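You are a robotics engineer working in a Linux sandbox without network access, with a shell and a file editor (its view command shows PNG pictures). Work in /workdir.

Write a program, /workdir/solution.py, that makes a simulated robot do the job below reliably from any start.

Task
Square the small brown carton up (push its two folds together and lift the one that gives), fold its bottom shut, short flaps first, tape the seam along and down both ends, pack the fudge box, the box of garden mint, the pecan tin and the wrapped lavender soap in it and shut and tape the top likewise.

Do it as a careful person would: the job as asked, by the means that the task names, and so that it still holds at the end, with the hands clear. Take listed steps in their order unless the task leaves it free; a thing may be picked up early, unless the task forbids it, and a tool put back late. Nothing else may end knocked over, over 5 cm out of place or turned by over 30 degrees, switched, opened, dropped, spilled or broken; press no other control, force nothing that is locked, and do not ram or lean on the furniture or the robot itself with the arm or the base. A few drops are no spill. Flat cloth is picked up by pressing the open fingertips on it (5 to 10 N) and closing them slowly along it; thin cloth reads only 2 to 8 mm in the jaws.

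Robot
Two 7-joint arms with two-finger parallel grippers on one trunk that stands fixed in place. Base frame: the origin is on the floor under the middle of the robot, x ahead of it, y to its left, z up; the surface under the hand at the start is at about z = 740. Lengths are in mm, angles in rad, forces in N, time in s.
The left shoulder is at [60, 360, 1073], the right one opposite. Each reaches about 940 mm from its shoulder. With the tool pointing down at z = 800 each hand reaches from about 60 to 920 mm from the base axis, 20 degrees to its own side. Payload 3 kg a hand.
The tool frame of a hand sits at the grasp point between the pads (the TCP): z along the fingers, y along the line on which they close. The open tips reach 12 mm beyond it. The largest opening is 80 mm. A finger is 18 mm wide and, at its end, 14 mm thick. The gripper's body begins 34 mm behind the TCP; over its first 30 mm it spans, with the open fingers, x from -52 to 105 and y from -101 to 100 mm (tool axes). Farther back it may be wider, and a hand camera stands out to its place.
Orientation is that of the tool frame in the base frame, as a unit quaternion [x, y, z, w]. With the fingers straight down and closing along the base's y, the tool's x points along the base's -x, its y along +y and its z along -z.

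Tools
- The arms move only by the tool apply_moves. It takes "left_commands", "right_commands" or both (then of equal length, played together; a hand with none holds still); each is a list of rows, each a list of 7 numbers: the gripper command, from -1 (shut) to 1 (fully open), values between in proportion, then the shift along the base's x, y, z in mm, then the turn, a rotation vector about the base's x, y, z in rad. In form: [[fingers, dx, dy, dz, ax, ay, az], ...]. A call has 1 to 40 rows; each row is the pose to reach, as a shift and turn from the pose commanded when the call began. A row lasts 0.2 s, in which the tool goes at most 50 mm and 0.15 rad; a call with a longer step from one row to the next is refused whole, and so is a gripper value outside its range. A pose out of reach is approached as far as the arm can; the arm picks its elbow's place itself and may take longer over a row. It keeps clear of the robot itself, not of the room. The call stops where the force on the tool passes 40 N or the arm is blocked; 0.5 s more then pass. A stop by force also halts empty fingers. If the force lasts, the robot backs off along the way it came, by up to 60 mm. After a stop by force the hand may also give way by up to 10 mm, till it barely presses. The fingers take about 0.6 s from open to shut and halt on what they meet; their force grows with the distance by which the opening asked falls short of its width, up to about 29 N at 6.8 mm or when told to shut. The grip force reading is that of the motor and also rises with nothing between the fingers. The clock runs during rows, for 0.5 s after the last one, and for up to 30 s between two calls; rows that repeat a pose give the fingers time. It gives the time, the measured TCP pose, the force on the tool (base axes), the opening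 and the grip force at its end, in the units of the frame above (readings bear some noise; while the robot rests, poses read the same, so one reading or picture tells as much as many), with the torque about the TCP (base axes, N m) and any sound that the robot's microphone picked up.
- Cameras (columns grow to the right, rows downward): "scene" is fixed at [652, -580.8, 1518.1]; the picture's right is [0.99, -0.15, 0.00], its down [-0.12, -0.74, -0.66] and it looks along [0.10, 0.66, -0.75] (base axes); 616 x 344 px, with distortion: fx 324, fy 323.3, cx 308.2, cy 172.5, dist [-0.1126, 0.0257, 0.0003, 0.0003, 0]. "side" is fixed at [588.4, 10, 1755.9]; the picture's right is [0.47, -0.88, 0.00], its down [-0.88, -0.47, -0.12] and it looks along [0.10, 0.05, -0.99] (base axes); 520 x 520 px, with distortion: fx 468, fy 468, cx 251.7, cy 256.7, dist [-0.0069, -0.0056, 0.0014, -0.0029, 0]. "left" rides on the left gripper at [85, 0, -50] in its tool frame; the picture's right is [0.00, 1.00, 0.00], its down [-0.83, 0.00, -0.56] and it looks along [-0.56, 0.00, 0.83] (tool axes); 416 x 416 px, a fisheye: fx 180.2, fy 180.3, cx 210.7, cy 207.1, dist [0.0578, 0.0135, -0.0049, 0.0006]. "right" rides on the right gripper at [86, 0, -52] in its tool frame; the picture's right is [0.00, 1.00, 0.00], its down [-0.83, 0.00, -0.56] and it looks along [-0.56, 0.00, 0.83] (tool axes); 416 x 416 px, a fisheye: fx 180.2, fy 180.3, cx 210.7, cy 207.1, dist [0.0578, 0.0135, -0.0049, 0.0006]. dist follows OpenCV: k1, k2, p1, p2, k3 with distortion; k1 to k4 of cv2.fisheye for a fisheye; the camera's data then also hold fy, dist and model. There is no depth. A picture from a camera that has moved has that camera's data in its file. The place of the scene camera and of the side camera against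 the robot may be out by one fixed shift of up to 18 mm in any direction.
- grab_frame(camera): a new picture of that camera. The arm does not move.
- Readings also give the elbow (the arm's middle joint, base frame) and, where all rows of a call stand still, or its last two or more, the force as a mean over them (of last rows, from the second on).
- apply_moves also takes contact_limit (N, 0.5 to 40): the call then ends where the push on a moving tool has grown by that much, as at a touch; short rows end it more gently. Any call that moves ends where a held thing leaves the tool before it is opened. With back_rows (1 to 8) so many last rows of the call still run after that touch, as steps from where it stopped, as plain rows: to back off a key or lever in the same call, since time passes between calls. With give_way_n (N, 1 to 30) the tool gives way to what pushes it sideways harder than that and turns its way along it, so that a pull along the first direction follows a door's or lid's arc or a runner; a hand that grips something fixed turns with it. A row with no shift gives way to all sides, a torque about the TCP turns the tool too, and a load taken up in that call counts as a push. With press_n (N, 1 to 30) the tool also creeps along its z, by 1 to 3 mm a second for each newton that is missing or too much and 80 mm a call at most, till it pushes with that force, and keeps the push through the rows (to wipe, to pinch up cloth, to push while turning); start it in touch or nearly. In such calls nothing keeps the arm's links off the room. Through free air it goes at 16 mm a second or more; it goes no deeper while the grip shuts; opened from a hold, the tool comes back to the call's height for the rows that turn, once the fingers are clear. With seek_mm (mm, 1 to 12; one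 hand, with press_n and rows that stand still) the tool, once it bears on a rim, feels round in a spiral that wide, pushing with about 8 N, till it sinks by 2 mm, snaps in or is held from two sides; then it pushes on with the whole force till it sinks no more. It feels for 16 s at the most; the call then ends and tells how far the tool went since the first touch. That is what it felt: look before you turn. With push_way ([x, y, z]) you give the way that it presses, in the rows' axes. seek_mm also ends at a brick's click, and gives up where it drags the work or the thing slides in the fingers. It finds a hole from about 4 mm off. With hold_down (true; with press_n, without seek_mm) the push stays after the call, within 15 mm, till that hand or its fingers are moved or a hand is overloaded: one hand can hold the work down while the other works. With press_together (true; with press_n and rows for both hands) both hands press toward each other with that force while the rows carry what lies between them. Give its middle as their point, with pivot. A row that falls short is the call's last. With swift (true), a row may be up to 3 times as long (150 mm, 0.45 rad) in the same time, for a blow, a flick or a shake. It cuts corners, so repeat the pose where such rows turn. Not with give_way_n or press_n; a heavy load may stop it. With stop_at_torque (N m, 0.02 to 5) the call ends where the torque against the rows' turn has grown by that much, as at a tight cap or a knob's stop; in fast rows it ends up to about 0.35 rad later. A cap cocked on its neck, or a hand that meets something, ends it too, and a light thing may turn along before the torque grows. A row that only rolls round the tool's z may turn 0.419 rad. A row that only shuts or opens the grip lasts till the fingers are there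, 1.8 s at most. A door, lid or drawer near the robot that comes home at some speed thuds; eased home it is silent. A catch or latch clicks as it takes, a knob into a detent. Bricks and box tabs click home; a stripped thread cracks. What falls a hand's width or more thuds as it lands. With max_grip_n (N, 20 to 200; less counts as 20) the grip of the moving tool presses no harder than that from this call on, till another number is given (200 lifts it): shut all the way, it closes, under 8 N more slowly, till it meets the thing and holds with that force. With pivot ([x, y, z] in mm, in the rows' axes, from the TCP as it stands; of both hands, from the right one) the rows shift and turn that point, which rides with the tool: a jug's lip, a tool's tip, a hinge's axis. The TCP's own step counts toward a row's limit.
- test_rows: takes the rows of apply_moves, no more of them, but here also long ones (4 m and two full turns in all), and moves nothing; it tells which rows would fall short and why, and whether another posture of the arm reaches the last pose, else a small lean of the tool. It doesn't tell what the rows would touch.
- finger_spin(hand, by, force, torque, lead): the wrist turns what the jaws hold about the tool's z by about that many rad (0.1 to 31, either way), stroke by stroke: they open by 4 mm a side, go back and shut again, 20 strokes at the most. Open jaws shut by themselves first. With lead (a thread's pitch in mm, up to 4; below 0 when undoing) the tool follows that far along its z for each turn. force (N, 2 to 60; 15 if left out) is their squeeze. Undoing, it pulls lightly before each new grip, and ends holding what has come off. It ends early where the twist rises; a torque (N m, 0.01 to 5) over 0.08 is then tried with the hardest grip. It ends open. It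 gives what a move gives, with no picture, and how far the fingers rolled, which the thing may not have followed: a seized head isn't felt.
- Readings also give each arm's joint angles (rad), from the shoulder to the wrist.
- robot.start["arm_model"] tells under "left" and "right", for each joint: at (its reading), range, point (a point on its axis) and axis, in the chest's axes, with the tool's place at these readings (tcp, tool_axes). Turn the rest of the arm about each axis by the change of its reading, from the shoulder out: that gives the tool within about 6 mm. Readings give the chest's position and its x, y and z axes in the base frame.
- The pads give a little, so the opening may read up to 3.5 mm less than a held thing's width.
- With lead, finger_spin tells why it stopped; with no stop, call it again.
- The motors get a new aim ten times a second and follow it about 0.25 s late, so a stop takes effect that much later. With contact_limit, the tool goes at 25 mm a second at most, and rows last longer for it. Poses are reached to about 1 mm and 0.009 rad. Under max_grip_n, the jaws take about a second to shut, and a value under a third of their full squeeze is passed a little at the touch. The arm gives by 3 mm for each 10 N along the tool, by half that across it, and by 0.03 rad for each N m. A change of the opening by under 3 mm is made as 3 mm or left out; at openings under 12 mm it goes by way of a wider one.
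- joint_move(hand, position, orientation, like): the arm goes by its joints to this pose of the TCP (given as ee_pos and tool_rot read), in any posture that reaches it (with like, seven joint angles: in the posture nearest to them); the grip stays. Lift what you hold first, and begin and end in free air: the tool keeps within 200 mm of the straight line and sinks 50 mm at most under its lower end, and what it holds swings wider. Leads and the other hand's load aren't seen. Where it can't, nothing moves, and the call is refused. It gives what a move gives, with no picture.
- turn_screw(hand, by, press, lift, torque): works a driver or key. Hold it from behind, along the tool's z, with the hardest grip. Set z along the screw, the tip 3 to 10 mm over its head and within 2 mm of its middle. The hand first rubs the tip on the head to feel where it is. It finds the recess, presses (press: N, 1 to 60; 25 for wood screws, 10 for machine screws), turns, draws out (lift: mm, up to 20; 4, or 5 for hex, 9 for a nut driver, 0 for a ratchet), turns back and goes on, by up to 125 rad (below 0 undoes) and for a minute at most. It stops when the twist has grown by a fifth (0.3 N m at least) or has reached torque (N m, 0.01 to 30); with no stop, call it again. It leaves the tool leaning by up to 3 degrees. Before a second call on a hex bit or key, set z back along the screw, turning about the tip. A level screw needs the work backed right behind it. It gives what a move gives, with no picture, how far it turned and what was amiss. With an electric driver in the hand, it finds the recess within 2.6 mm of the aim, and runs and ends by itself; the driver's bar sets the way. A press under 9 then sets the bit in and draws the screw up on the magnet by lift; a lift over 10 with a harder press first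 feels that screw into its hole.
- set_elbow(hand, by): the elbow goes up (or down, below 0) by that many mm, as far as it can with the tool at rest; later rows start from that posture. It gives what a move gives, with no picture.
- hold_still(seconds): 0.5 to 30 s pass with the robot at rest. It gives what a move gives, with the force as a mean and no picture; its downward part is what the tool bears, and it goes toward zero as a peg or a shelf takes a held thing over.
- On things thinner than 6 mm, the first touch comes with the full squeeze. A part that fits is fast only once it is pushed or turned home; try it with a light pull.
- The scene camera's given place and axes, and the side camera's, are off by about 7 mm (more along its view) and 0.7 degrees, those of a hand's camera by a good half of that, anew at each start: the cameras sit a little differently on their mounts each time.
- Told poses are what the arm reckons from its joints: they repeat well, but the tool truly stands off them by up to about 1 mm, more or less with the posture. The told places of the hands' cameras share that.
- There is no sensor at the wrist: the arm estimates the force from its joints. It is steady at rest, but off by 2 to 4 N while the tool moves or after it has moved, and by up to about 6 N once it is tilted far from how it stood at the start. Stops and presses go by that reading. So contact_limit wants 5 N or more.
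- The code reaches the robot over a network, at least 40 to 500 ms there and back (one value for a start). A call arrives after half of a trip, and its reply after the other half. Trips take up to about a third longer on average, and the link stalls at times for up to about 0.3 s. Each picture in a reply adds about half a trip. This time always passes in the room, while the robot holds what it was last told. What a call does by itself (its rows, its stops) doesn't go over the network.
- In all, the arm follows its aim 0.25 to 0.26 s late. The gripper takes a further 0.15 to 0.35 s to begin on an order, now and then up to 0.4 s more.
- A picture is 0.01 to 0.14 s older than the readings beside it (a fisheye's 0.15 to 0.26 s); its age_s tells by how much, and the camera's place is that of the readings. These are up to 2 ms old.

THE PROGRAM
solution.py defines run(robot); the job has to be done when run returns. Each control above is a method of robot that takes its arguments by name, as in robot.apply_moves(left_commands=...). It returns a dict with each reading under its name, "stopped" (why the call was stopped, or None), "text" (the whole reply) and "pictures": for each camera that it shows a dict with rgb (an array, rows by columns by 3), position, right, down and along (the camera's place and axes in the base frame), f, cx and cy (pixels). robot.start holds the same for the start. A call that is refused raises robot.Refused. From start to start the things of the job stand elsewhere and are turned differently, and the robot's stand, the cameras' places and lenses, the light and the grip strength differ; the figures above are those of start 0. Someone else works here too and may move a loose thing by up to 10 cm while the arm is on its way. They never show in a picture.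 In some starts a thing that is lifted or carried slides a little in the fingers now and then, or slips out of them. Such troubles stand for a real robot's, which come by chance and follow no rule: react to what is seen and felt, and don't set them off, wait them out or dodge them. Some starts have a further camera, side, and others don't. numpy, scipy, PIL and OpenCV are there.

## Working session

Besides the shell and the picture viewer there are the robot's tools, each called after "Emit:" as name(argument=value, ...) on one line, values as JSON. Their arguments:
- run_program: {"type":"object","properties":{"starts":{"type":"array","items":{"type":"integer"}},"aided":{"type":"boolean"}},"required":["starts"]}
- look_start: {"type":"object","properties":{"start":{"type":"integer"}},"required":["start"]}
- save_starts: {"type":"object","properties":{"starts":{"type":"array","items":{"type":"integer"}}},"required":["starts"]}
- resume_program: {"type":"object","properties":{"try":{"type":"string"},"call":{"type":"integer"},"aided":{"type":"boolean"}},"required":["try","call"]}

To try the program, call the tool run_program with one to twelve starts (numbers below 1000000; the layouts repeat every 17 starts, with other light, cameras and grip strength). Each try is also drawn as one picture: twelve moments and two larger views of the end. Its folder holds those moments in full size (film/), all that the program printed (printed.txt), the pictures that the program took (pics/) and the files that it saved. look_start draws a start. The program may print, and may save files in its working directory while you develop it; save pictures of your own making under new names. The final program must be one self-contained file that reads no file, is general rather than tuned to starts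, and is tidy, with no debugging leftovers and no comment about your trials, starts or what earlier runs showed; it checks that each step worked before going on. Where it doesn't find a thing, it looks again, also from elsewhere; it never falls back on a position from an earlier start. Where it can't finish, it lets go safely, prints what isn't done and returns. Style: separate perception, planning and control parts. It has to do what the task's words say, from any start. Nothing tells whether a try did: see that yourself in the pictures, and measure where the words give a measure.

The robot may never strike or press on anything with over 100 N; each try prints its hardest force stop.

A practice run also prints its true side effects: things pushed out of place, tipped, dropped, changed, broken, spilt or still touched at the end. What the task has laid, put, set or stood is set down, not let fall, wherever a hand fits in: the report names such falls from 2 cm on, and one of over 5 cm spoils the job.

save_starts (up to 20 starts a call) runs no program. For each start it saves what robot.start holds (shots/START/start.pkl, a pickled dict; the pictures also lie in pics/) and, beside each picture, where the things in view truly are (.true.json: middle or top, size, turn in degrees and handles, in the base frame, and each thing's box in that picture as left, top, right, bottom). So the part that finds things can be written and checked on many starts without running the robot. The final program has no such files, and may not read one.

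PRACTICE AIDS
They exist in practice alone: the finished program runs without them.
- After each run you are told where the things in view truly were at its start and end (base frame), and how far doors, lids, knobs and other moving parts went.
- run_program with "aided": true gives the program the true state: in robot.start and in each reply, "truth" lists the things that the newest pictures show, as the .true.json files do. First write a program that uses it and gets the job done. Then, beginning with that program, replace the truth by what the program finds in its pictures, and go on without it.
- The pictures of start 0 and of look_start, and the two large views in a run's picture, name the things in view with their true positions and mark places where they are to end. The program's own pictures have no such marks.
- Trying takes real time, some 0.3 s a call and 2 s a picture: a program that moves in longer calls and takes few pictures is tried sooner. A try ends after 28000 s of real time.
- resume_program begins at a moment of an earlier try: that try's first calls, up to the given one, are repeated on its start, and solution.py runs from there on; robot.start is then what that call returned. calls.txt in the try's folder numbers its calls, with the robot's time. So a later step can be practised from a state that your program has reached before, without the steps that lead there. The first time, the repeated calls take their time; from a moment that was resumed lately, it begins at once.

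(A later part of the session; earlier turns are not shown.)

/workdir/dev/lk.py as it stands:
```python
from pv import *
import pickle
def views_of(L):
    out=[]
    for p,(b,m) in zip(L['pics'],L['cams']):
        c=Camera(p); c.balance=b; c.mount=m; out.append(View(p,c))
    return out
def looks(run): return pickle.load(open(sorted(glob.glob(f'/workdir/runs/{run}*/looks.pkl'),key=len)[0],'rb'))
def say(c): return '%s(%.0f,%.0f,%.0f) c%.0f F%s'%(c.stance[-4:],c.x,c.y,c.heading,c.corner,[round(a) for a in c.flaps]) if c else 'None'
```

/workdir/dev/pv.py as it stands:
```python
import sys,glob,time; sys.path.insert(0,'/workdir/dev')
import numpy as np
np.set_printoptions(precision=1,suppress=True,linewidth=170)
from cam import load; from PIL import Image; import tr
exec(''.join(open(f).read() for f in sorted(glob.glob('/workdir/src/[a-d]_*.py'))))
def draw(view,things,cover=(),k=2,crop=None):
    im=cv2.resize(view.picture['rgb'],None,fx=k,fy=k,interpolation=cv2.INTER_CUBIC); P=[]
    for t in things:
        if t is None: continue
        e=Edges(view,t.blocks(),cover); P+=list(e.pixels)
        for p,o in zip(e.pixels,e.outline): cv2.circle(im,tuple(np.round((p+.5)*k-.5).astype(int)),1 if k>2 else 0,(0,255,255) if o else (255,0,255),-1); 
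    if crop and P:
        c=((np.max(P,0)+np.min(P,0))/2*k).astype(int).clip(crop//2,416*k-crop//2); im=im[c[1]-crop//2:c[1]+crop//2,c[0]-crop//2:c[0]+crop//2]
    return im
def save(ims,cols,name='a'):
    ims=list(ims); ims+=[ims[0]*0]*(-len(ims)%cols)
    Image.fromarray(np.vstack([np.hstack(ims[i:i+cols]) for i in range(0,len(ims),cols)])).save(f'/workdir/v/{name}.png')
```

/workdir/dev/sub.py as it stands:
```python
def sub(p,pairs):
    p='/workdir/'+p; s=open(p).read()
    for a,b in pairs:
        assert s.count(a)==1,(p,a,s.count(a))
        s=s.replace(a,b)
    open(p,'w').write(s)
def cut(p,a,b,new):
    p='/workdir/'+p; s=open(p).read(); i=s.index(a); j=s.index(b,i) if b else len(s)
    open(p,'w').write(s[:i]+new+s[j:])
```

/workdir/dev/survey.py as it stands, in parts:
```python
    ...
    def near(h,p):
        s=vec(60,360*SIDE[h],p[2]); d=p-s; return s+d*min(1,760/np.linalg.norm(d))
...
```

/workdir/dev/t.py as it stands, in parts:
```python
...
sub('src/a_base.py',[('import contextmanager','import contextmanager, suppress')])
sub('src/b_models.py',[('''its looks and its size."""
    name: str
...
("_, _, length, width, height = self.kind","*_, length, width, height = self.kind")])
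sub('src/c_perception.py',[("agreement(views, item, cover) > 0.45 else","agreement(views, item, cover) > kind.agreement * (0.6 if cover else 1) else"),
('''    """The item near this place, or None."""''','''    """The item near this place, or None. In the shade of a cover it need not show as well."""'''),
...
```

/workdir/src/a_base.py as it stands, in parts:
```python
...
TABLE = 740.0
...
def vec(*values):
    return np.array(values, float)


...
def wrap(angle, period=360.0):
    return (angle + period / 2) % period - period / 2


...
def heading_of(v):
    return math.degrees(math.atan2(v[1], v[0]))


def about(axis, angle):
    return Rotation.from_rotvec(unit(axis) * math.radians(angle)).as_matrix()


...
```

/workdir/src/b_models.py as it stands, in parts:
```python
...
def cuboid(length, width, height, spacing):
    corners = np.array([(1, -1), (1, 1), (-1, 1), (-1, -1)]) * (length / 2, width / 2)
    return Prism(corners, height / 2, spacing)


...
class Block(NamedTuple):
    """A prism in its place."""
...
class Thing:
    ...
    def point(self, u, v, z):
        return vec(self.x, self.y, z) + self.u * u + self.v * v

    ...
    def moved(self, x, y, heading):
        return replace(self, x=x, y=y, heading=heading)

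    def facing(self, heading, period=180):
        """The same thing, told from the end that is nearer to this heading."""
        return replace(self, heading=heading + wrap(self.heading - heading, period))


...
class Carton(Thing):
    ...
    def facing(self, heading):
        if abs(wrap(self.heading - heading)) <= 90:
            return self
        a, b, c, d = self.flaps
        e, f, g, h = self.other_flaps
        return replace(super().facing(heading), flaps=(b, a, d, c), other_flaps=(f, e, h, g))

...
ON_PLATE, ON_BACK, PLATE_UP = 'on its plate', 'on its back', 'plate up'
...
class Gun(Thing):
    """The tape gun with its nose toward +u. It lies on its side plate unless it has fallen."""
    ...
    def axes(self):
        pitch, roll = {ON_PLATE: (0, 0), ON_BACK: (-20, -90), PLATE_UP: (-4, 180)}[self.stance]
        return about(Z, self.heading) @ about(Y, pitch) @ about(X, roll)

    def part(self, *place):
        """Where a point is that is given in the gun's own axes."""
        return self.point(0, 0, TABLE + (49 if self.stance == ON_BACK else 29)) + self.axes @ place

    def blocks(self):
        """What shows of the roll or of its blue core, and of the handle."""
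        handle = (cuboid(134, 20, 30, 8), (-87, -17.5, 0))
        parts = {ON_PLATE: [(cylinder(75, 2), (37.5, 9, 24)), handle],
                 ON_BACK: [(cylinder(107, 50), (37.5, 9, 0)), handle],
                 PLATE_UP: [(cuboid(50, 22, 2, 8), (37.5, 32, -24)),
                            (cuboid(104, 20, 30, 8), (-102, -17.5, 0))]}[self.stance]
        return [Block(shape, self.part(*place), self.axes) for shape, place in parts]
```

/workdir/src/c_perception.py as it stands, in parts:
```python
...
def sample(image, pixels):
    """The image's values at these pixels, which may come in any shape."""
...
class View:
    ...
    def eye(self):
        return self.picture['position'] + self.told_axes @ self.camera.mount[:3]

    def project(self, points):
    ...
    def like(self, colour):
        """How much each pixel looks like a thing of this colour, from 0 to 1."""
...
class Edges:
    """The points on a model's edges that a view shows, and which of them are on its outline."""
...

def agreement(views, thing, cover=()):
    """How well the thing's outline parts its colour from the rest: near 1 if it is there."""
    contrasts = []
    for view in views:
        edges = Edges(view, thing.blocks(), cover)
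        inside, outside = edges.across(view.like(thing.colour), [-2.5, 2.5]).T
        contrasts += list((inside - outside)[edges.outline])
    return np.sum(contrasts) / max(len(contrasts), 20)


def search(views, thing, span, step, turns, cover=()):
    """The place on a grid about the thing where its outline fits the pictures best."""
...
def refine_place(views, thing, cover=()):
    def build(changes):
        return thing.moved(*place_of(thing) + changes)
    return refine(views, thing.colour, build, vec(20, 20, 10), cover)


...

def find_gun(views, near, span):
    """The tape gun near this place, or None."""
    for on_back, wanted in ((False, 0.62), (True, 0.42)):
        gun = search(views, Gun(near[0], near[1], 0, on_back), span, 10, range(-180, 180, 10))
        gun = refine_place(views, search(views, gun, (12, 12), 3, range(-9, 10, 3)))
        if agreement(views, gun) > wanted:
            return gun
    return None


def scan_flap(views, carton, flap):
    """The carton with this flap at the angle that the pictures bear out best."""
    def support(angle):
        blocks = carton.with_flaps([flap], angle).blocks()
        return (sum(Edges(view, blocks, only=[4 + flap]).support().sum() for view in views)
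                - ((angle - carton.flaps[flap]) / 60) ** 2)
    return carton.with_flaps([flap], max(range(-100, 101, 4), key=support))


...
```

View /workdir/v/a.png

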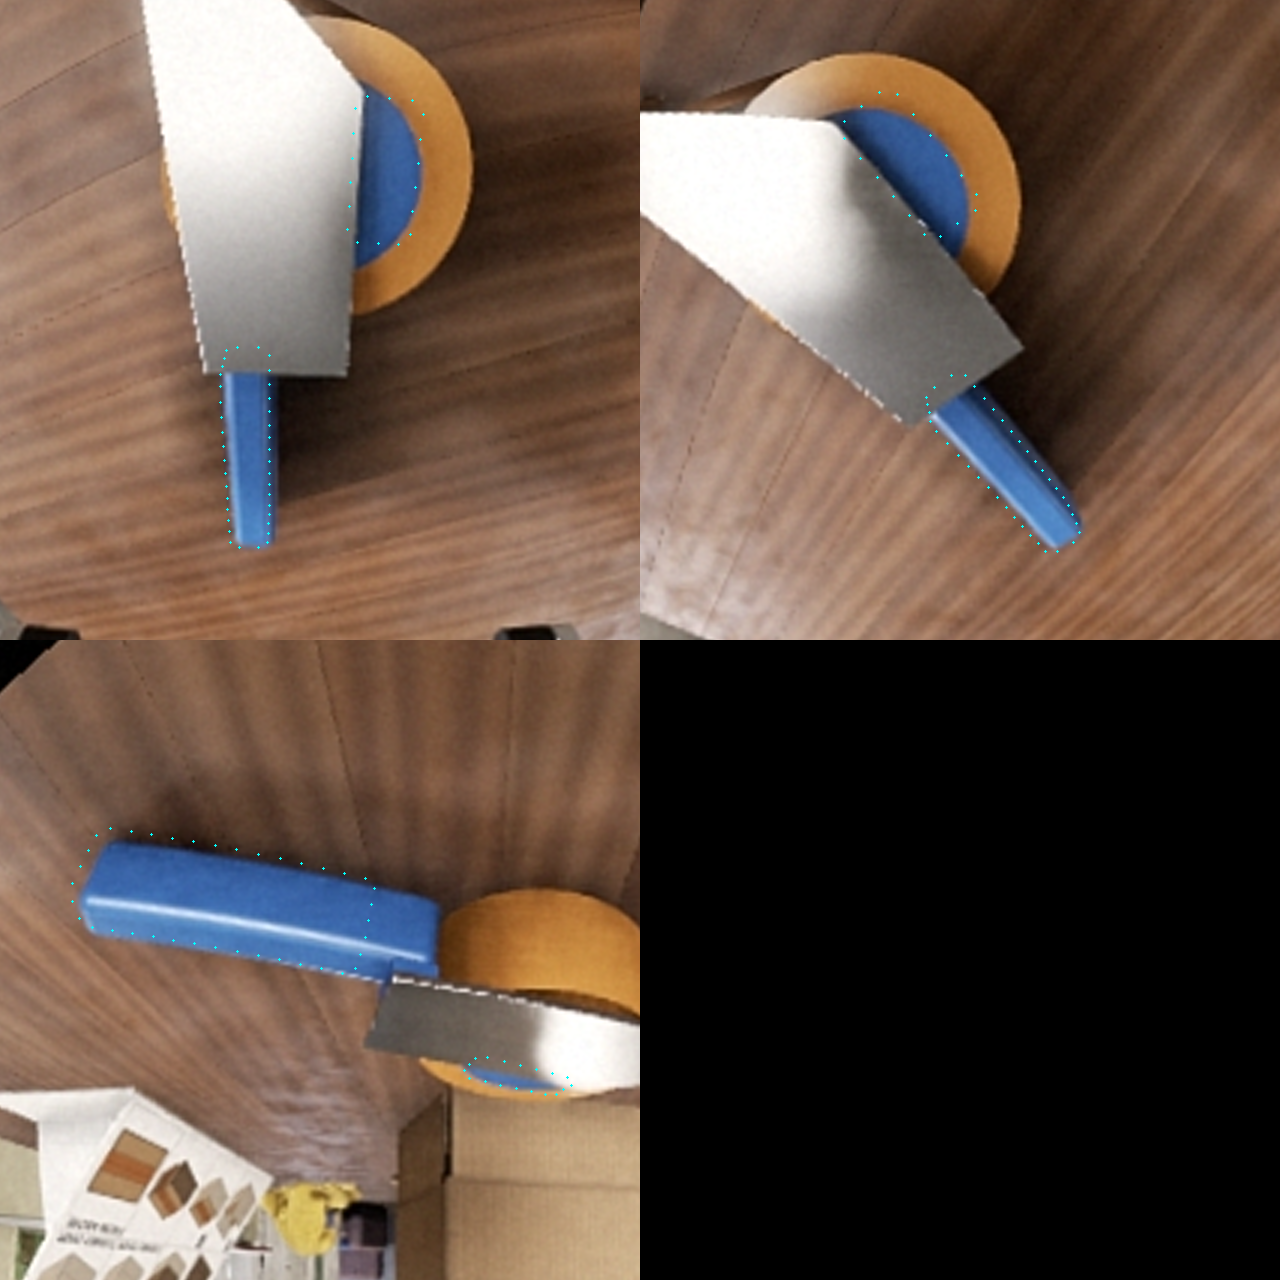

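```bash
cd /workdir/dev; cat > p.py <<'E'
from sub import *
sub('src/b_models.py',[("(cuboid(50, 22, 2, 8), (37.5, 32, -24))","(cuboid(50, 20, 2, 8), (35, 33, -24))"),("(cuboid(104, 20, 30, 8), (-102, -17.5, 0))","(cuboid(94, 20, 30, 8), (-107, -17.5, 0))")])
s=open('/workdir/src/b_models.py').read()
s+='''

class Handle(Thing):
    """The part of the gun's handle that shows however the gun lies."""
    colour = 'blue'

    def blocks(self):
        return [Block(cuboid(94, 20, 30, 8), self.point(0, 0, TABLE + 27), about(Z, self.heading))]

    def gun(self, stance, turn):
        gun = Gun(0, 0, self.heading + turn, stance)
        x, y, _ = self.point(0, 0, 0) - gun.part(-107, -17.5, 0)
        return gun.moved(x, y, wrap(gun.heading))
'''
open('/workdir/src/b_models.py','w').write(s)
cut('src/c_perception.py','def find_gun(','def scan_flap','''def find_gun(views, near, span):
    """The tape gun near this place, or None. One that has fallen over is traced from its handle."""
    def fit(gun, span):
        return refine_place(views, search(views, gun, span, 3, range(-12, 13, 3)))
    gun = fit(search(views, Gun(near[0], near[1], 0), span, 10, range(-180, 180, 10)), (12, 12))
    if agreement(views, gun) > 0.7:
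        return gun
    handle = search(views, Handle(near[0], near[1], 0), np.add(span, 100), 8, range(-90, 90, 10))
    fallen = [fit(handle.gun(stance, turn), (30, 30))
              for stance in (ON_BACK, PLATE_UP) for turn in (0, 180)]
    gun = max(gun, *fallen, key=partial(agreement, views))
    return gun if agreement(views, gun) > 0.45 else None


''')
E
python p.py; cat rc.py; grep -l "DROP in" ../runs/*/printed.txt | wc -l;  grep -h "DROP in" ../runs/*/printed.txt | cut -c1-150
```

```text
# regression of find_carton / find_gun over logged looks
from lk import *
from multiprocessing import Pool
import os
def one(run):
    out=[]
    try: Ls=pickle.load(open(run+'/looks.pkl','rb'))
    except Exception: return out
    for L in Ls:
        nm=(os.path.basename(run).replace('_start','.'),L['n'])
        if 'carton' in sys.argv and 'guesses' in L and L['truth']:
            vs=views_of(L); t=Carton(**L['truth']); f=find_carton(vs,[Carton(**g) for g in L['guesses']],L['loose'])
            bad=f is None or f.stance!=t.stance or math.dist((f.x,f.y),(t.x,t.y))>6 or abs(f.heading-t.heading)>3 or abs(f.corner-t.corner)>9 or max([abs(f.flaps[k]-t.flaps[k]) for k in L['loose']]+[0])>15
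            out.append(('c',agreement(vs,f) if f else 0,bad and '%s %s true %s'%(nm,say(f),say(t))))
        if 'gun' in sys.argv and L.get('what')=='find_gun' and 'blue tape gun' in L['T']:
            vs=views_of(L); t=L['T']['blue tape gun']; c=vec(*t['centre'])
            g=find_gun(vs,c+(12,-17,0),(120,120) if len(vs)==2 else (260,260)); back=t['tilt']>45
            e=g and vec(g.x-c[0],g.y-c[1],wrap(g.heading-t['yaw'],180))
            bad=g is None or back or g.on_back or np.abs(e).max()>(4.5 if len(vs)==2 else 10)
            out.append(('g',agreement(vs,g) if g else 0,bad and '%s %d views back %s: %s %s a%.2f'%(nm,len(vs),back,g and g.on_back,e,agreement(vs,g) if g else 0)))
    return out
runs=[r for r in sorted(glob.glob('/workdir/runs/*')) if int(os.path.basename(r)[:3])>=int(sys.argv[1])]
cv2.setNumThreads(1)
R=[x for o in Pool(2).map(one,runs,1) for x in o]
for k in 'cg':
    r=[x for x in R if x[0]==k]
    if r:
        print(k,len(r),'a percentiles',(np.percentile([x[1] for x in r],[0,2,10,50])*100).round())
        for x in r:
            if x[2]: print('  ',x[2])
10
DROP in move row 9 of 12 at [ 802.8 -294.4 1030.6] -> ([785.0, -273.0, 871.0], 158.0, 90, [[796.0, -277.0, 965.0]])
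DROP in move row 9 of 12 at [ 802.8 -294.4 1030.6] -> ([782.0, -280.0, 871.0], 160.0, 90, [[794.0, -284.0, 965.0]])
DROP in move row 2 of 12 at [ 745.6 -528.3  979.1] -> ([742.0, -528.0, 881.0], 159.0, 90, [[744.0, -529.0, 976.0]])
DROP in tape_seam row 1 of 10 at [ 459.6 -264.1 1103.7] -> None
DROP in move row 6 of 12 at [ 767.6 -332.5 1013.5] -> None
DROP in move row 3 of 8 at [ 404.8  -44.9 1095.4] -> ([641.0, -248.0, 769.0], 115.0, 0, [[696.0, -326.0, 769.0]])
DROP in tape_seam row 8 of 21 at [ 666.9 -374.3  877.9] -> ([695.0, -346.0, 769.0], -54.0, 0, [[625.0, -281.0, 769.0]])
DROP in tape_seam row 10 of 10 at [ 610.  -517.1  962. ] -> ([653.0, -534.0, 902.0], -21.0, 90, [[606.0, -516.0, 983.0]])
DROP in tape_seam row 9 of 21 at [ 651.1 -498.7  871.5] -> ([677.0, -480.0, 769.0], -47.0, 0, [[601.0, -423.0, 769.0]])
DROP in tape_seam row 20 of 21 at [ 701.3 -547.2  952.2] -> ([708.0, -504.0, 769.0], -44.0, 0, [[628.0, -452.0, 769.0]])
```

```bash
cd /workdir/dev; cat > p.py <<'E'
from sub import *
sub('dev/rc.py',[("""g=find_gun(vs,c+(12,-17,0),(120,120) if len(vs)==2 else (260,260)); back=t['tilt']>45
            e=g and vec(g.x-c[0],g.y-c[1],wrap(g.heading-t['yaw'],180))
            bad=g is None or back or g.on_back or np.abs(e).max()>(4.5 if len(vs)==2 else 10)""",
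"""tg=vs[-1].eye+vs[-1].told_axes[:,2]*(vs[-1].eye[2]-770)/-vs[-1].told_axes[2,2]
            g=find_gun(vs,tg if len(vs)==2 else vs[0].eye+X*195,(120,120) if len(vs)==2 else (320,280)); back=ON_PLATE if t['tilt']<45 else ON_BACK if t['tilt']<135 else PLATE_UP
            e=g and vec(g.x-c[0],g.y-c[1],wrap(g.heading-t['yaw'],180))
            bad=g is None or back!=ON_PLATE or g.stance!=ON_PLATE or np.abs(e).max()>(4.5 if len(vs)==2 else 10)"""),("g and g.on_back,e,","g and g.stance,e if g else c[:2]-tg[:2],")])
E
python p.py; time python rc.py 72 gun
```

```text
g 275 a percentiles [ 0.  0. 57. 91.]
   ('079.10', 321) 2 views back on its plate: None [-79.6  68.4] a0.00
   ('079.10', 323) 1 views back on its plate: None [-156.2 -182.1] a0.00
   ('082.10', 360) 2 views back on its back: on its back [ 3.3 18.  -9.5] a0.51
   ('082.10', 365) 2 views back on its back: on its back [ 2.7 -2.6 -0.1] a0.54
   ('082.10', 367) 1 views back on its back: on its back [ 2.   0.6 -0.2] a0.61
   ('082.10', 369) 1 views back on its back: on its back [ 3.9 -2.  -0.9] a0.69
   ('082.10', 371) 1 views back on its back: plate up [194.  -35.6  12.4] a0.53
   ('082.14', 92) 2 views back on its plate: plate up [-110.3  133.4    0.7] a0.77
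   ('082.16', 129) 2 views back on its back: on its back [ 1.6 -0.3 -0.8] a0.52
   ('082.16', 134) 2 views back on its back: on its back [  77.5 -164.1   -3.8] a0.55
   ('082.16', 136) 1 views back on its back: on its back [-1.  -0.8 -1. ] a0.55
   ('082.16', 138) 1 views back on its back: on its back [-0.4 -0.7 -0.6] a0.47
   ('082.16', 143) 2 views back on its back: on its back [-1.3 -1.3 -0.6] a0.65
   ('082.16', 145) 1 views back on its back: on its back [-1.6 -0.6 -0.8] a0.57
   ('082.16', 147) 1 views back on its back: on its back [-0.7 -0.6 -0.6] a0.47
   ('082.16', 149) 1 views back on its back: on its back [-6.6  3.2 -0.4] a0.49
   ('082.8', 117) 2 views back on its back: None [-95.4 164.5] a0.00
   ('082.8', 122) 2 views back on its back: on its back [172.8 -53.7  -1.1] a0.48
   ('082.8', 124) 1 views back on its back: on its back [ 3.2 -3.1  0.2] a0.53
   ('082.8', 126) 1 views back on its back: on its back [ 5.5 -2.6 -0.1] a0.59
   ('082.8', 128) 1 views back on its back: plate up [202.1 -61.   10.9] a0.56
   ('083.8', 104) 2 views back on its back: None [197.6 203.3] a0.00
   ('083.8', 106) 1 views back on its back: plate up [ 126.3 -131.3  -21.4] a0.59
   ('083.8', 111) 2 views back on its back: on its back [ 0.6 -1.3 -1.1] a0.53
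   ('083.8', 121) 2 views back on its back: on its back [ 0.8 -1.6 -1.2] a0.52
   ('083.8', 131) 2 views back on its back: on its back [ 1.3 -0.5 -1.4] a0.50
   ('083.8', 142) 2 views back on its back: on its back [-3.1  2.9 -1.5] a0.58
   ('083.8', 152) 2 views back on its back: on its back [-3.5  1.7 -1.4] a0.58
   ('083.8', 162) 2 views back on its back: on its back [ 1.  -0.9 -1.2] a0.50
   ('084.8', 104) 2 views back on its back: None [221.5 188. ] a0.00
   ('084.8', 106) 1 views back on its back: plate up [ 121.8 -135.9  -24.1] a0.54
   ('084.8', 111) 2 views back on its back: None [138.4   0.9] a0.00
   ('084.8', 113) 1 views back on its back: on its back [3.9 0.5 0.7] a0.65
   ('084.8', 118) 2 views back on its back: on its back [ 0.4 -2.  -0.3] a0.56
   ('085.18', 102) 2 views back on its back: on its back [ 0.4 -0.5 -0.8] a0.55
   ('085.18', 113) 2 views back on its back: None [-17.4 176.1] a0.00
   ('085.18', 118) 2 views back on its back: on its back [-0.  -0.6 -1.5] a0.61
   ('085.19', 116) 2 views back on its plate: plate up [27.2 19.6  4.5] a0.69
   ('085.20', 104) 2 views back plate up: plate up [-2.2  2.3  0.9] a0.82
   ('085.20', 106) 1 views back plate up: plate up [ 0.9 -0.9 -1. ] a0.88
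   ('085.20', 108) 1 views back plate up: plate up [ 0.1  1.5 -0.1] a0.92
   ('085.20', 110) 1 views back plate up: plate up [-1.8  2.7  0.1] a0.83
   ('085.21', 115) 2 views back on its plate: plate up [29.7 18.9  2.8] a0.80
   ('085.24', 116) 2 views back on its back: on its back [ 2.2 -0.3  0.9] a0.52
   ('085.24', 118) 1 views back on its back: on its back [208.3   6.9  28.5] a0.86
   ('085.24', 120) 1 views back on its back: on its back [215.2 -13.9  19.8] a0.77
   ('085.24', 122) 1 views back on its back: None [ 105.5 -327. ] a0.00
real	1m36.970s
user	2m57.701s
sys	0m10.054s
```

```bash
cd /workdir/dev; cat > p.py <<'E'
from sub import *
sub('src/c_perception.py',[("def agreement(views, thing, cover=()):","def agreement(views, thing, cover=(), only=None):"),
("""        edges = Edges(view, thing.blocks(), cover)
        inside, outside""","""        edges = Edges(view, thing.blocks(), cover, only)
        inside, outside""")])
cut('src/c_perception.py','def find_gun(','def scan_flap','''def find_gun(views, near, span):
    """The tape gun near this place, or None. One that has fallen over is traced from its handle."""
    def fit(gun, span):
        return refine_place(views, search(views, gun, span, 3, range(-12, 13, 3)))

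    def merit(gun):
        return min(agreement(views, gun, only=[part]) for part in (0, 1))
    gun = fit(search(views, Gun(near[0], near[1], 0), span, 10, range(-180, 180, 10)), (12, 12))
    if merit(gun) > 0.6:
        return gun
    handle = search(views, Handle(near[0], near[1], 0), np.add(span, 100), 8, range(-90, 90, 10))
    others = [fit(handle.gun(stance, turn), (30, 30))
              for stance in (ON_PLATE, ON_BACK, PLATE_UP) for turn in (0, 180)]
    gun = max(gun, *others, key=merit)
    return gun if merit(gun) > (0.15 if gun.stance == ON_BACK else 0.45) else None


''')
sub('dev/rc.py',[("agreement(vs,g) if g else 0)))\n    return","agreement(vs,g) if g else 0)+str(g and [round(float(agreement(vs,g,only=[k])),2) for k in (0,1)])))\n    return")])
E
python p.py; time python rc.py 72 gun
```

```text
g 275 a percentiles [ 0.  0. 54. 91.]
   ('079.10', 321) 2 views back on its plate: None [-79.6  68.4] a0.00None
   ('079.10', 323) 1 views back on its plate: None [-156.2 -182.1] a0.00None
   ('082.10', 360) 2 views back on its back: None [-185.8  213.6] a0.00None
   ('082.10', 365) 2 views back on its back: on its back [ 2.7 -2.6 -0.1] a0.54[0.29, 0.7]
   ('082.10', 367) 1 views back on its back: on its back [ 2.   0.6 -0.2] a0.61[0.34, 0.8]
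   ('082.10', 369) 1 views back on its back: on its back [ 3.9 -2.  -0.9] a0.69[0.47, 0.84]
   ('082.10', 371) 1 views back on its back: None [-173.4  -97.4] a0.00None
   ('082.14', 92) 2 views back on its plate: None [-38.  151.2] a0.00None
   ('082.16', 129) 2 views back on its back: None [-172.3  100.8] a0.00None
   ('082.16', 134) 2 views back on its back: on its back [-3.9  3.5 -0.6] a0.52[0.39, 0.61]
   ('082.16', 136) 1 views back on its back: on its back [-1.  -0.8 -1. ] a0.55[0.18, 0.82]
   ('082.16', 138) 1 views back on its back: None [-327.5  -74. ] a0.00None
   ('082.16', 143) 2 views back on its back: on its back [-1.3 -1.3 -0.6] a0.65[0.6, 0.68]
   ('082.16', 145) 1 views back on its back: on its back [-1.6 -0.6 -0.8] a0.57[0.21, 0.82]
   ('082.16', 147) 1 views back on its back: None [-330.3  -72.3] a0.00None
   ('082.16', 149) 1 views back on its back: None [-191.  -191.5] a0.00None
   ('082.8', 117) 2 views back on its back: None [-95.4 164.5] a0.00None
   ('082.8', 122) 2 views back on its back: on its back [ 1.  -2.  -0.3] a0.46[0.26, 0.6]
   ('082.8', 124) 1 views back on its back: None [-190.6  -90.7] a0.00None
   ('082.8', 126) 1 views back on its back: on its back [ 5.5 -2.6 -0.1] a0.59[0.27, 0.8]
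   ('082.8', 128) 1 views back on its back: None [-103.7 -151.3] a0.00None
   ('083.8', 104) 2 views back on its back: None [197.6 203.3] a0.00None
   ('083.8', 106) 1 views back on its back: None [ 93.3 -48.2] a0.00None
   ('083.8', 111) 2 views back on its back: on its back [ 0.6 -1.3 -1.1] a0.53[0.19, 0.76]
   ('083.8', 121) 2 views back on its back: on its back [ 0.8 -1.6 -1.2] a0.52[0.19, 0.76]
   ('083.8', 131) 2 views back on its back: on its back [ 1.3 -0.5 -1.4] a0.50[0.2, 0.71]
   ('083.8', 142) 2 views back on its back: on its back [-3.1  2.9 -1.5] a0.58[0.25, 0.81]
   ('083.8', 152) 2 views back on its back: on its back [-3.5  1.7 -1.4] a0.58[0.23, 0.81]
   ('083.8', 162) 2 views back on its back: on its back [ 1.  -0.9 -1.2] a0.50[0.19, 0.72]
   ('084.8', 104) 2 views back on its back: on its back [60.5 77.7 48.5] a0.29[0.2, 0.29]
   ('084.8', 106) 1 views back on its back: None [121.  -64.3] a0.00None
   ('084.8', 111) 2 views back on its back: None [138.4   0.9] a0.00None
   ('084.8', 113) 1 views back on its back: on its back [3.9 0.5 0.7] a0.65[0.48, 0.78]
   ('084.8', 118) 2 views back on its back: on its back [ 0.4 -2.  -0.3] a0.56[0.25, 0.81]
   ('085.18', 102) 2 views back on its back: on its back [ 0.4 -0.5 -0.8] a0.55[0.26, 0.73]
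   ('085.18', 113) 2 views back on its back: None [-17.4 176.1] a0.00None
   ('085.18', 118) 2 views back on its back: on its back [-0.  -0.6 -1.5] a0.61[0.48, 0.69]
   ('085.20', 104) 2 views back plate up: plate up [-2.2  2.3  0.9] a0.82[0.49, 0.96]
   ('085.20', 106) 1 views back plate up: plate up [ 0.9 -0.9 -1. ] a0.88[0.65, 0.9]
   ('085.20', 108) 1 views back plate up: plate up [ 0.1  1.5 -0.1] a0.92[0.61, 0.99]
   ('085.20', 110) 1 views back plate up: plate up [-1.8  2.7  0.1] a0.83[0.67, 0.84]
   ('085.21', 115) 2 views back on its plate: None [-94.7 316.5] a0.00None
   ('085.24', 116) 2 views back on its back: on its back [ 2.2 -0.3  0.9] a0.52[0.57, 0.39]
   ('085.24', 118) 1 views back on its back: on its back [-3.5  1.8 -1. ] a0.65[0.35, 0.93]
   ('085.24', 120) 1 views back on its back: on its back [ 3.4 -1.9 -0.3] a0.69[0.37, 0.93]
   ('085.24', 122) 1 views back on its back: None [ 105.5 -327. ] a0.00None
real	1m41.182s
user	3m4.610s
sys	0m10.418s
```

```bash
cd /workdir/dev; cat > e26.py <<'E'
from lk import *
ims=[]
for a in sys.argv[1:]:
    run,n=a.split(':')
    for L in looks(run):
        if L['n']==int(n) and L.get('what')=='find_gun':
            vs=views_of(L); t=L['T']['blue tape gun']; st=ON_PLATE if t['tilt']<45 else ON_BACK if t['tilt']<135 else PLATE_UP
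            g=Gun(*t['centre'][:2],t['yaw'],st); g=g.facing(heading_of(vec(*t['centre'])-t['handles'][0]),180); print(a,g,[round(float(agreement(vs,g,only=[k])),2) for k in (0,1)])
            v=vs[-1]; c=v.project(g.part(0,0,0)); r=int(np.clip(32000/np.linalg.norm(v.eye-g.part(0,0,0)),50,120)); c=c.astype(int).clip(r,416-r); cr=lambda im: cv2.resize(im[c[1]-r:c[1]+r,c[0]-r:c[0]+r],(300,300),interpolation=cv2.INTER_CUBIC)
            ims+=[cr(draw(v,[g],k=1)), cr(np.dstack([np.clip(v.saturation*170,0,255).astype(np.uint8),(v.like('orange')*255).astype(np.uint8),(v.like('blue')*255).astype(np.uint8)]))]
save(ims,4)
E
python e26.py 083_start8:111 082_start16:147 083_start8:106 084_start8:111 085_start18:113 082_start8:124 082_start10:371 085_start24:122
```

```text
083_start8:111 Gun(x=939.0, y=-351.0, heading=149.0, stance='on its back') [0.22, 0.63]
082_start16:147 Gun(x=560.0, y=-437.0, heading=118.0, stance='on its back') [-0.05, 0.87]
083_start8:106 Gun(x=939.0, y=-351.0, heading=149.0, stance='on its back') [0.44, 0.88]
084_start8:111 Gun(x=964.0, y=-367.0, heading=147.0, stance='on its back') [0.49, 0.74]
085_start18:113 Gun(x=802.0, y=-492.0, heading=142.0, stance='on its back') [0.18, 0.68]
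082_start8:124 Gun(x=651.0, y=-392.0, heading=164.0, stance='on its back') [0.17, 0.84]
082_start10:371 Gun(x=579.0, y=-337.0, heading=169.0, stance='on its back') [0.28, 0.85]
085_start24:122 Gun(x=856.0, y=-565.0, heading=168.0, stance='on its back') [0.37, 0.0]
```

View /workdir/v/a.png

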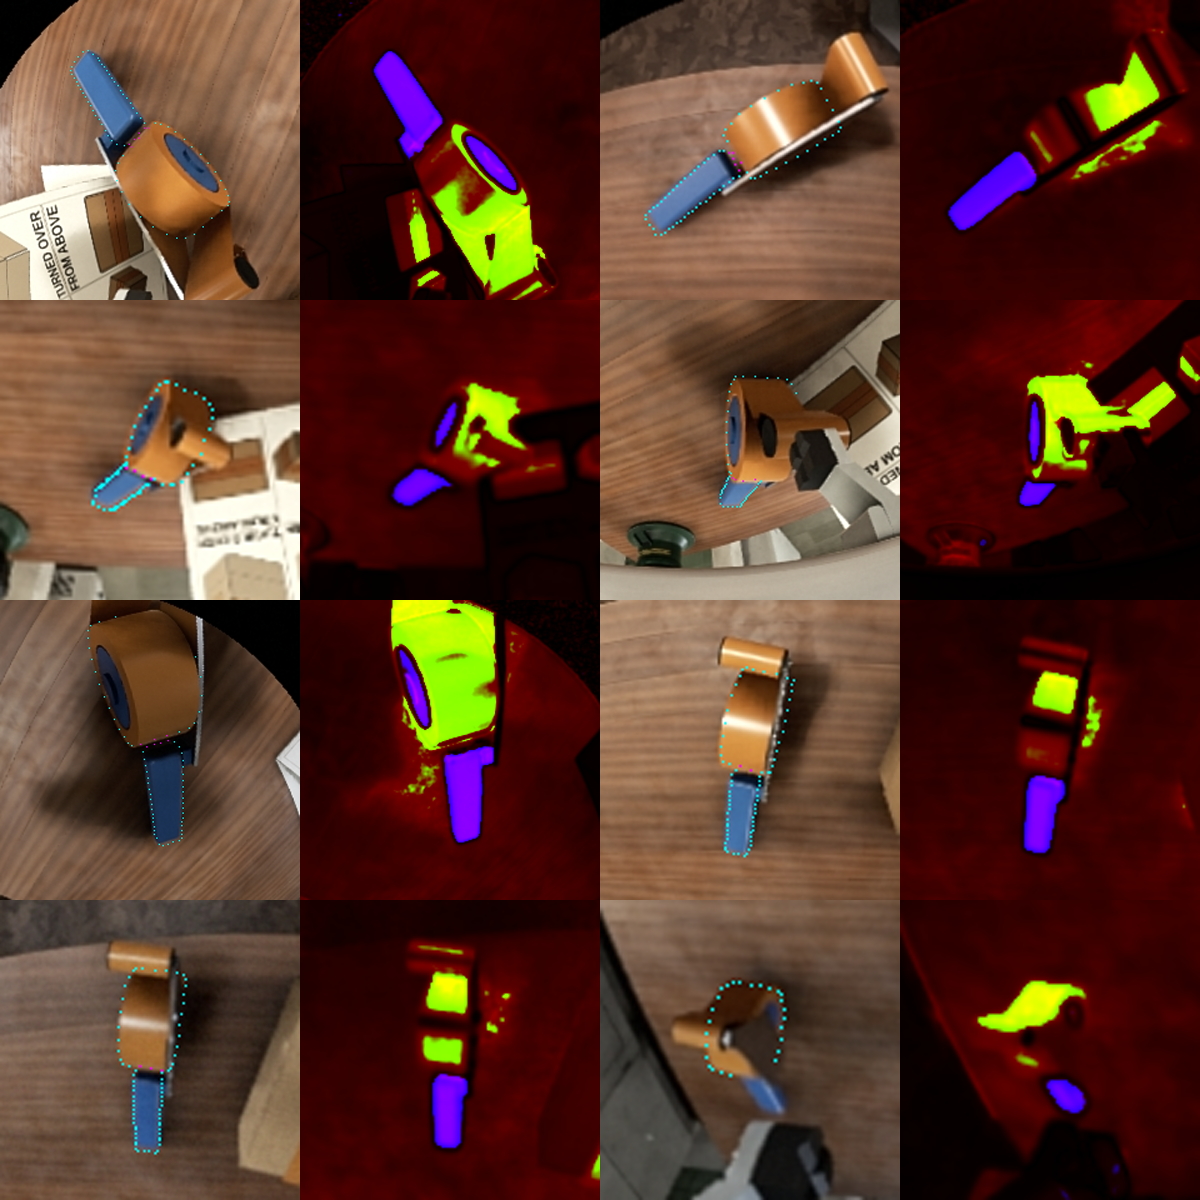

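```bash
cd /workdir/dev; cat > p.py <<'E'
from sub import *
cut('src/c_perception.py','def find_gun(','def scan_flap','''def find_gun(views, near, span):
    """The tape gun near this place, or None. One that has fallen over is traced from its handle."""
    def fit(gun, span):
        return refine_place(views, search(views, gun, span, 3, range(-12, 13, 3)))

    def merit(gun):
        roll, handle = (agreement(views, gun, only=[part]) for part in (0, 1))
        if gun.stance == ON_BACK:
            inside = gun.blocks()[0].shape.points * 0.7 @ gun.axes.T + gun.blocks()[0].centre
            roll = 0.3 + np.mean([sample(view.like('orange') * view.free, view.project(inside))
                                  for view in views])
        return min(roll, handle)
    gun = fit(search(views, Gun(near[0], near[1], 0), span, 10, range(-180, 180, 10)), (12, 12))
    if merit(gun) > 0.6:
        return gun
    handle = search(views, Handle(near[0], near[1], 0), np.add(span, 100), 8, range(-90, 90, 10))
    for stance in (ON_PLATE, PLATE_UP, ON_BACK):
        gun = max((fit(handle.gun(stance, turn), (30, 30)) for turn in (0, 180)), key=merit)
        if merit(gun) > 0.45:
            return gun
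    return None


''')
E
python p.py; time python rc.py 72 gun
```

```text
g 275 a percentiles [ 0.  0. 54. 91.]
   ('079.10', 321) 2 views back on its plate: None [-79.6  68.4] a0.00None
   ('079.10', 323) 1 views back on its plate: None [-156.2 -182.1] a0.00None
   ('082.10', 360) 2 views back on its back: None [-185.8  213.6] a0.00None
   ('082.10', 365) 2 views back on its back: on its back [ 2.7 -2.6 -0.1] a0.54[0.29, 0.7]
   ('082.10', 367) 1 views back on its back: on its back [ 2.   0.6 -0.2] a0.61[0.34, 0.8]
   ('082.10', 369) 1 views back on its back: on its back [ 3.9 -2.  -0.9] a0.69[0.47, 0.84]
   ('082.10', 371) 1 views back on its back: on its back [ 1.6 -3.7  1.4] a0.50[0.11, 0.77]
   ('082.14', 92) 2 views back on its plate: None [-38.  151.2] a0.00None
   ('082.16', 129) 2 views back on its back: None [-172.3  100.8] a0.00None
   ('082.16', 134) 2 views back on its back: on its back [-3.9  3.5 -0.6] a0.52[0.39, 0.61]
   ('082.16', 136) 1 views back on its back: on its back [-1.  -0.8 -1. ] a0.55[0.18, 0.82]
   ('082.16', 138) 1 views back on its back: on its back [-0.4 -0.7 -0.6] a0.47[-0.04, 0.83]
   ('082.16', 143) 2 views back on its back: on its back [-1.3 -1.3 -0.6] a0.65[0.6, 0.68]
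   ('082.16', 145) 1 views back on its back: on its back [-1.6 -0.6 -0.8] a0.57[0.21, 0.82]
   ('082.16', 147) 1 views back on its back: on its back [-0.7 -0.6 -0.6] a0.47[-0.06, 0.85]
   ('082.16', 149) 1 views back on its back: on its back [-6.6  3.2 -0.4] a0.49[0.03, 0.81]
   ('082.8', 117) 2 views back on its back: None [-95.4 164.5] a0.00None
   ('082.8', 122) 2 views back on its back: on its back [ 1.  -2.  -0.3] a0.46[0.26, 0.6]
   ('082.8', 124) 1 views back on its back: on its back [ 3.2 -3.1  0.2] a0.53[0.13, 0.81]
   ('082.8', 126) 1 views back on its back: on its back [ 5.5 -2.6 -0.1] a0.59[0.27, 0.8]
   ('082.8', 128) 1 views back on its back: None [-103.7 -151.3] a0.00None
   ('083.8', 104) 2 views back on its back: None [197.6 203.3] a0.00None
   ('083.8', 106) 1 views back on its back: on its back [ 10.2  15.6 -10.8] a0.49[0.13, 0.74]
   ('083.8', 111) 2 views back on its back: on its back [ 0.6 -1.3 -1.1] a0.53[0.19, 0.76]
   ('083.8', 121) 2 views back on its back: on its back [ 0.8 -1.6 -1.2] a0.52[0.19, 0.76]
   ('083.8', 131) 2 views back on its back: on its back [ 1.3 -0.5 -1.4] a0.50[0.2, 0.71]
   ('083.8', 142) 2 views back on its back: on its back [-3.1  2.9 -1.5] a0.58[0.25, 0.81]
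   ('083.8', 152) 2 views back on its back: on its back [-3.5  1.7 -1.4] a0.58[0.23, 0.81]
   ('083.8', 162) 2 views back on its back: on its back [ 1.  -0.9 -1.2] a0.50[0.19, 0.72]
   ('084.8', 104) 2 views back on its back: None [221.5 188. ] a0.00None
   ('084.8', 106) 1 views back on its back: on its back [ 13.4  16.2 -10.6] a0.48[0.11, 0.75]
   ('084.8', 111) 2 views back on its back: None [138.4   0.9] a0.00None
   ('084.8', 113) 1 views back on its back: on its back [3.9 0.5 0.7] a0.65[0.48, 0.78]
   ('084.8', 118) 2 views back on its back: on its back [ 0.4 -2.  -0.3] a0.56[0.25, 0.81]
   ('085.18', 102) 2 views back on its back: on its back [ 0.4 -0.5 -0.8] a0.55[0.26, 0.73]
   ('085.18', 113) 2 views back on its back: None [-17.4 176.1] a0.00None
   ('085.18', 118) 2 views back on its back: on its back [-0.  -0.6 -1.5] a0.61[0.48, 0.69]
   ('085.20', 104) 2 views back plate up: plate up [-2.2  2.3  0.9] a0.82[0.49, 0.96]
   ('085.20', 106) 1 views back plate up: plate up [ 0.9 -0.9 -1. ] a0.88[0.65, 0.9]
   ('085.20', 108) 1 views back plate up: plate up [ 0.1  1.5 -0.1] a0.92[0.61, 0.99]
   ('085.20', 110) 1 views back plate up: plate up [-1.8  2.7  0.1] a0.83[0.67, 0.84]
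   ('085.21', 115) 2 views back on its plate: None [-94.7 316.5] a0.00None
   ('085.24', 116) 2 views back on its back: None [131.6 -17.6] a0.00None
   ('085.24', 118) 1 views back on its back: on its back [-3.5  1.8 -1. ] a0.65[0.35, 0.93]
   ('085.24', 120) 1 views back on its back: on its back [ 3.4 -1.9 -0.3] a0.69[0.37, 0.93]
   ('085.24', 122) 1 views back on its back: None [ 105.5 -327. ] a0.00None
real	1m40.767s
user	3m2.770s
sys	0m11.995s
```

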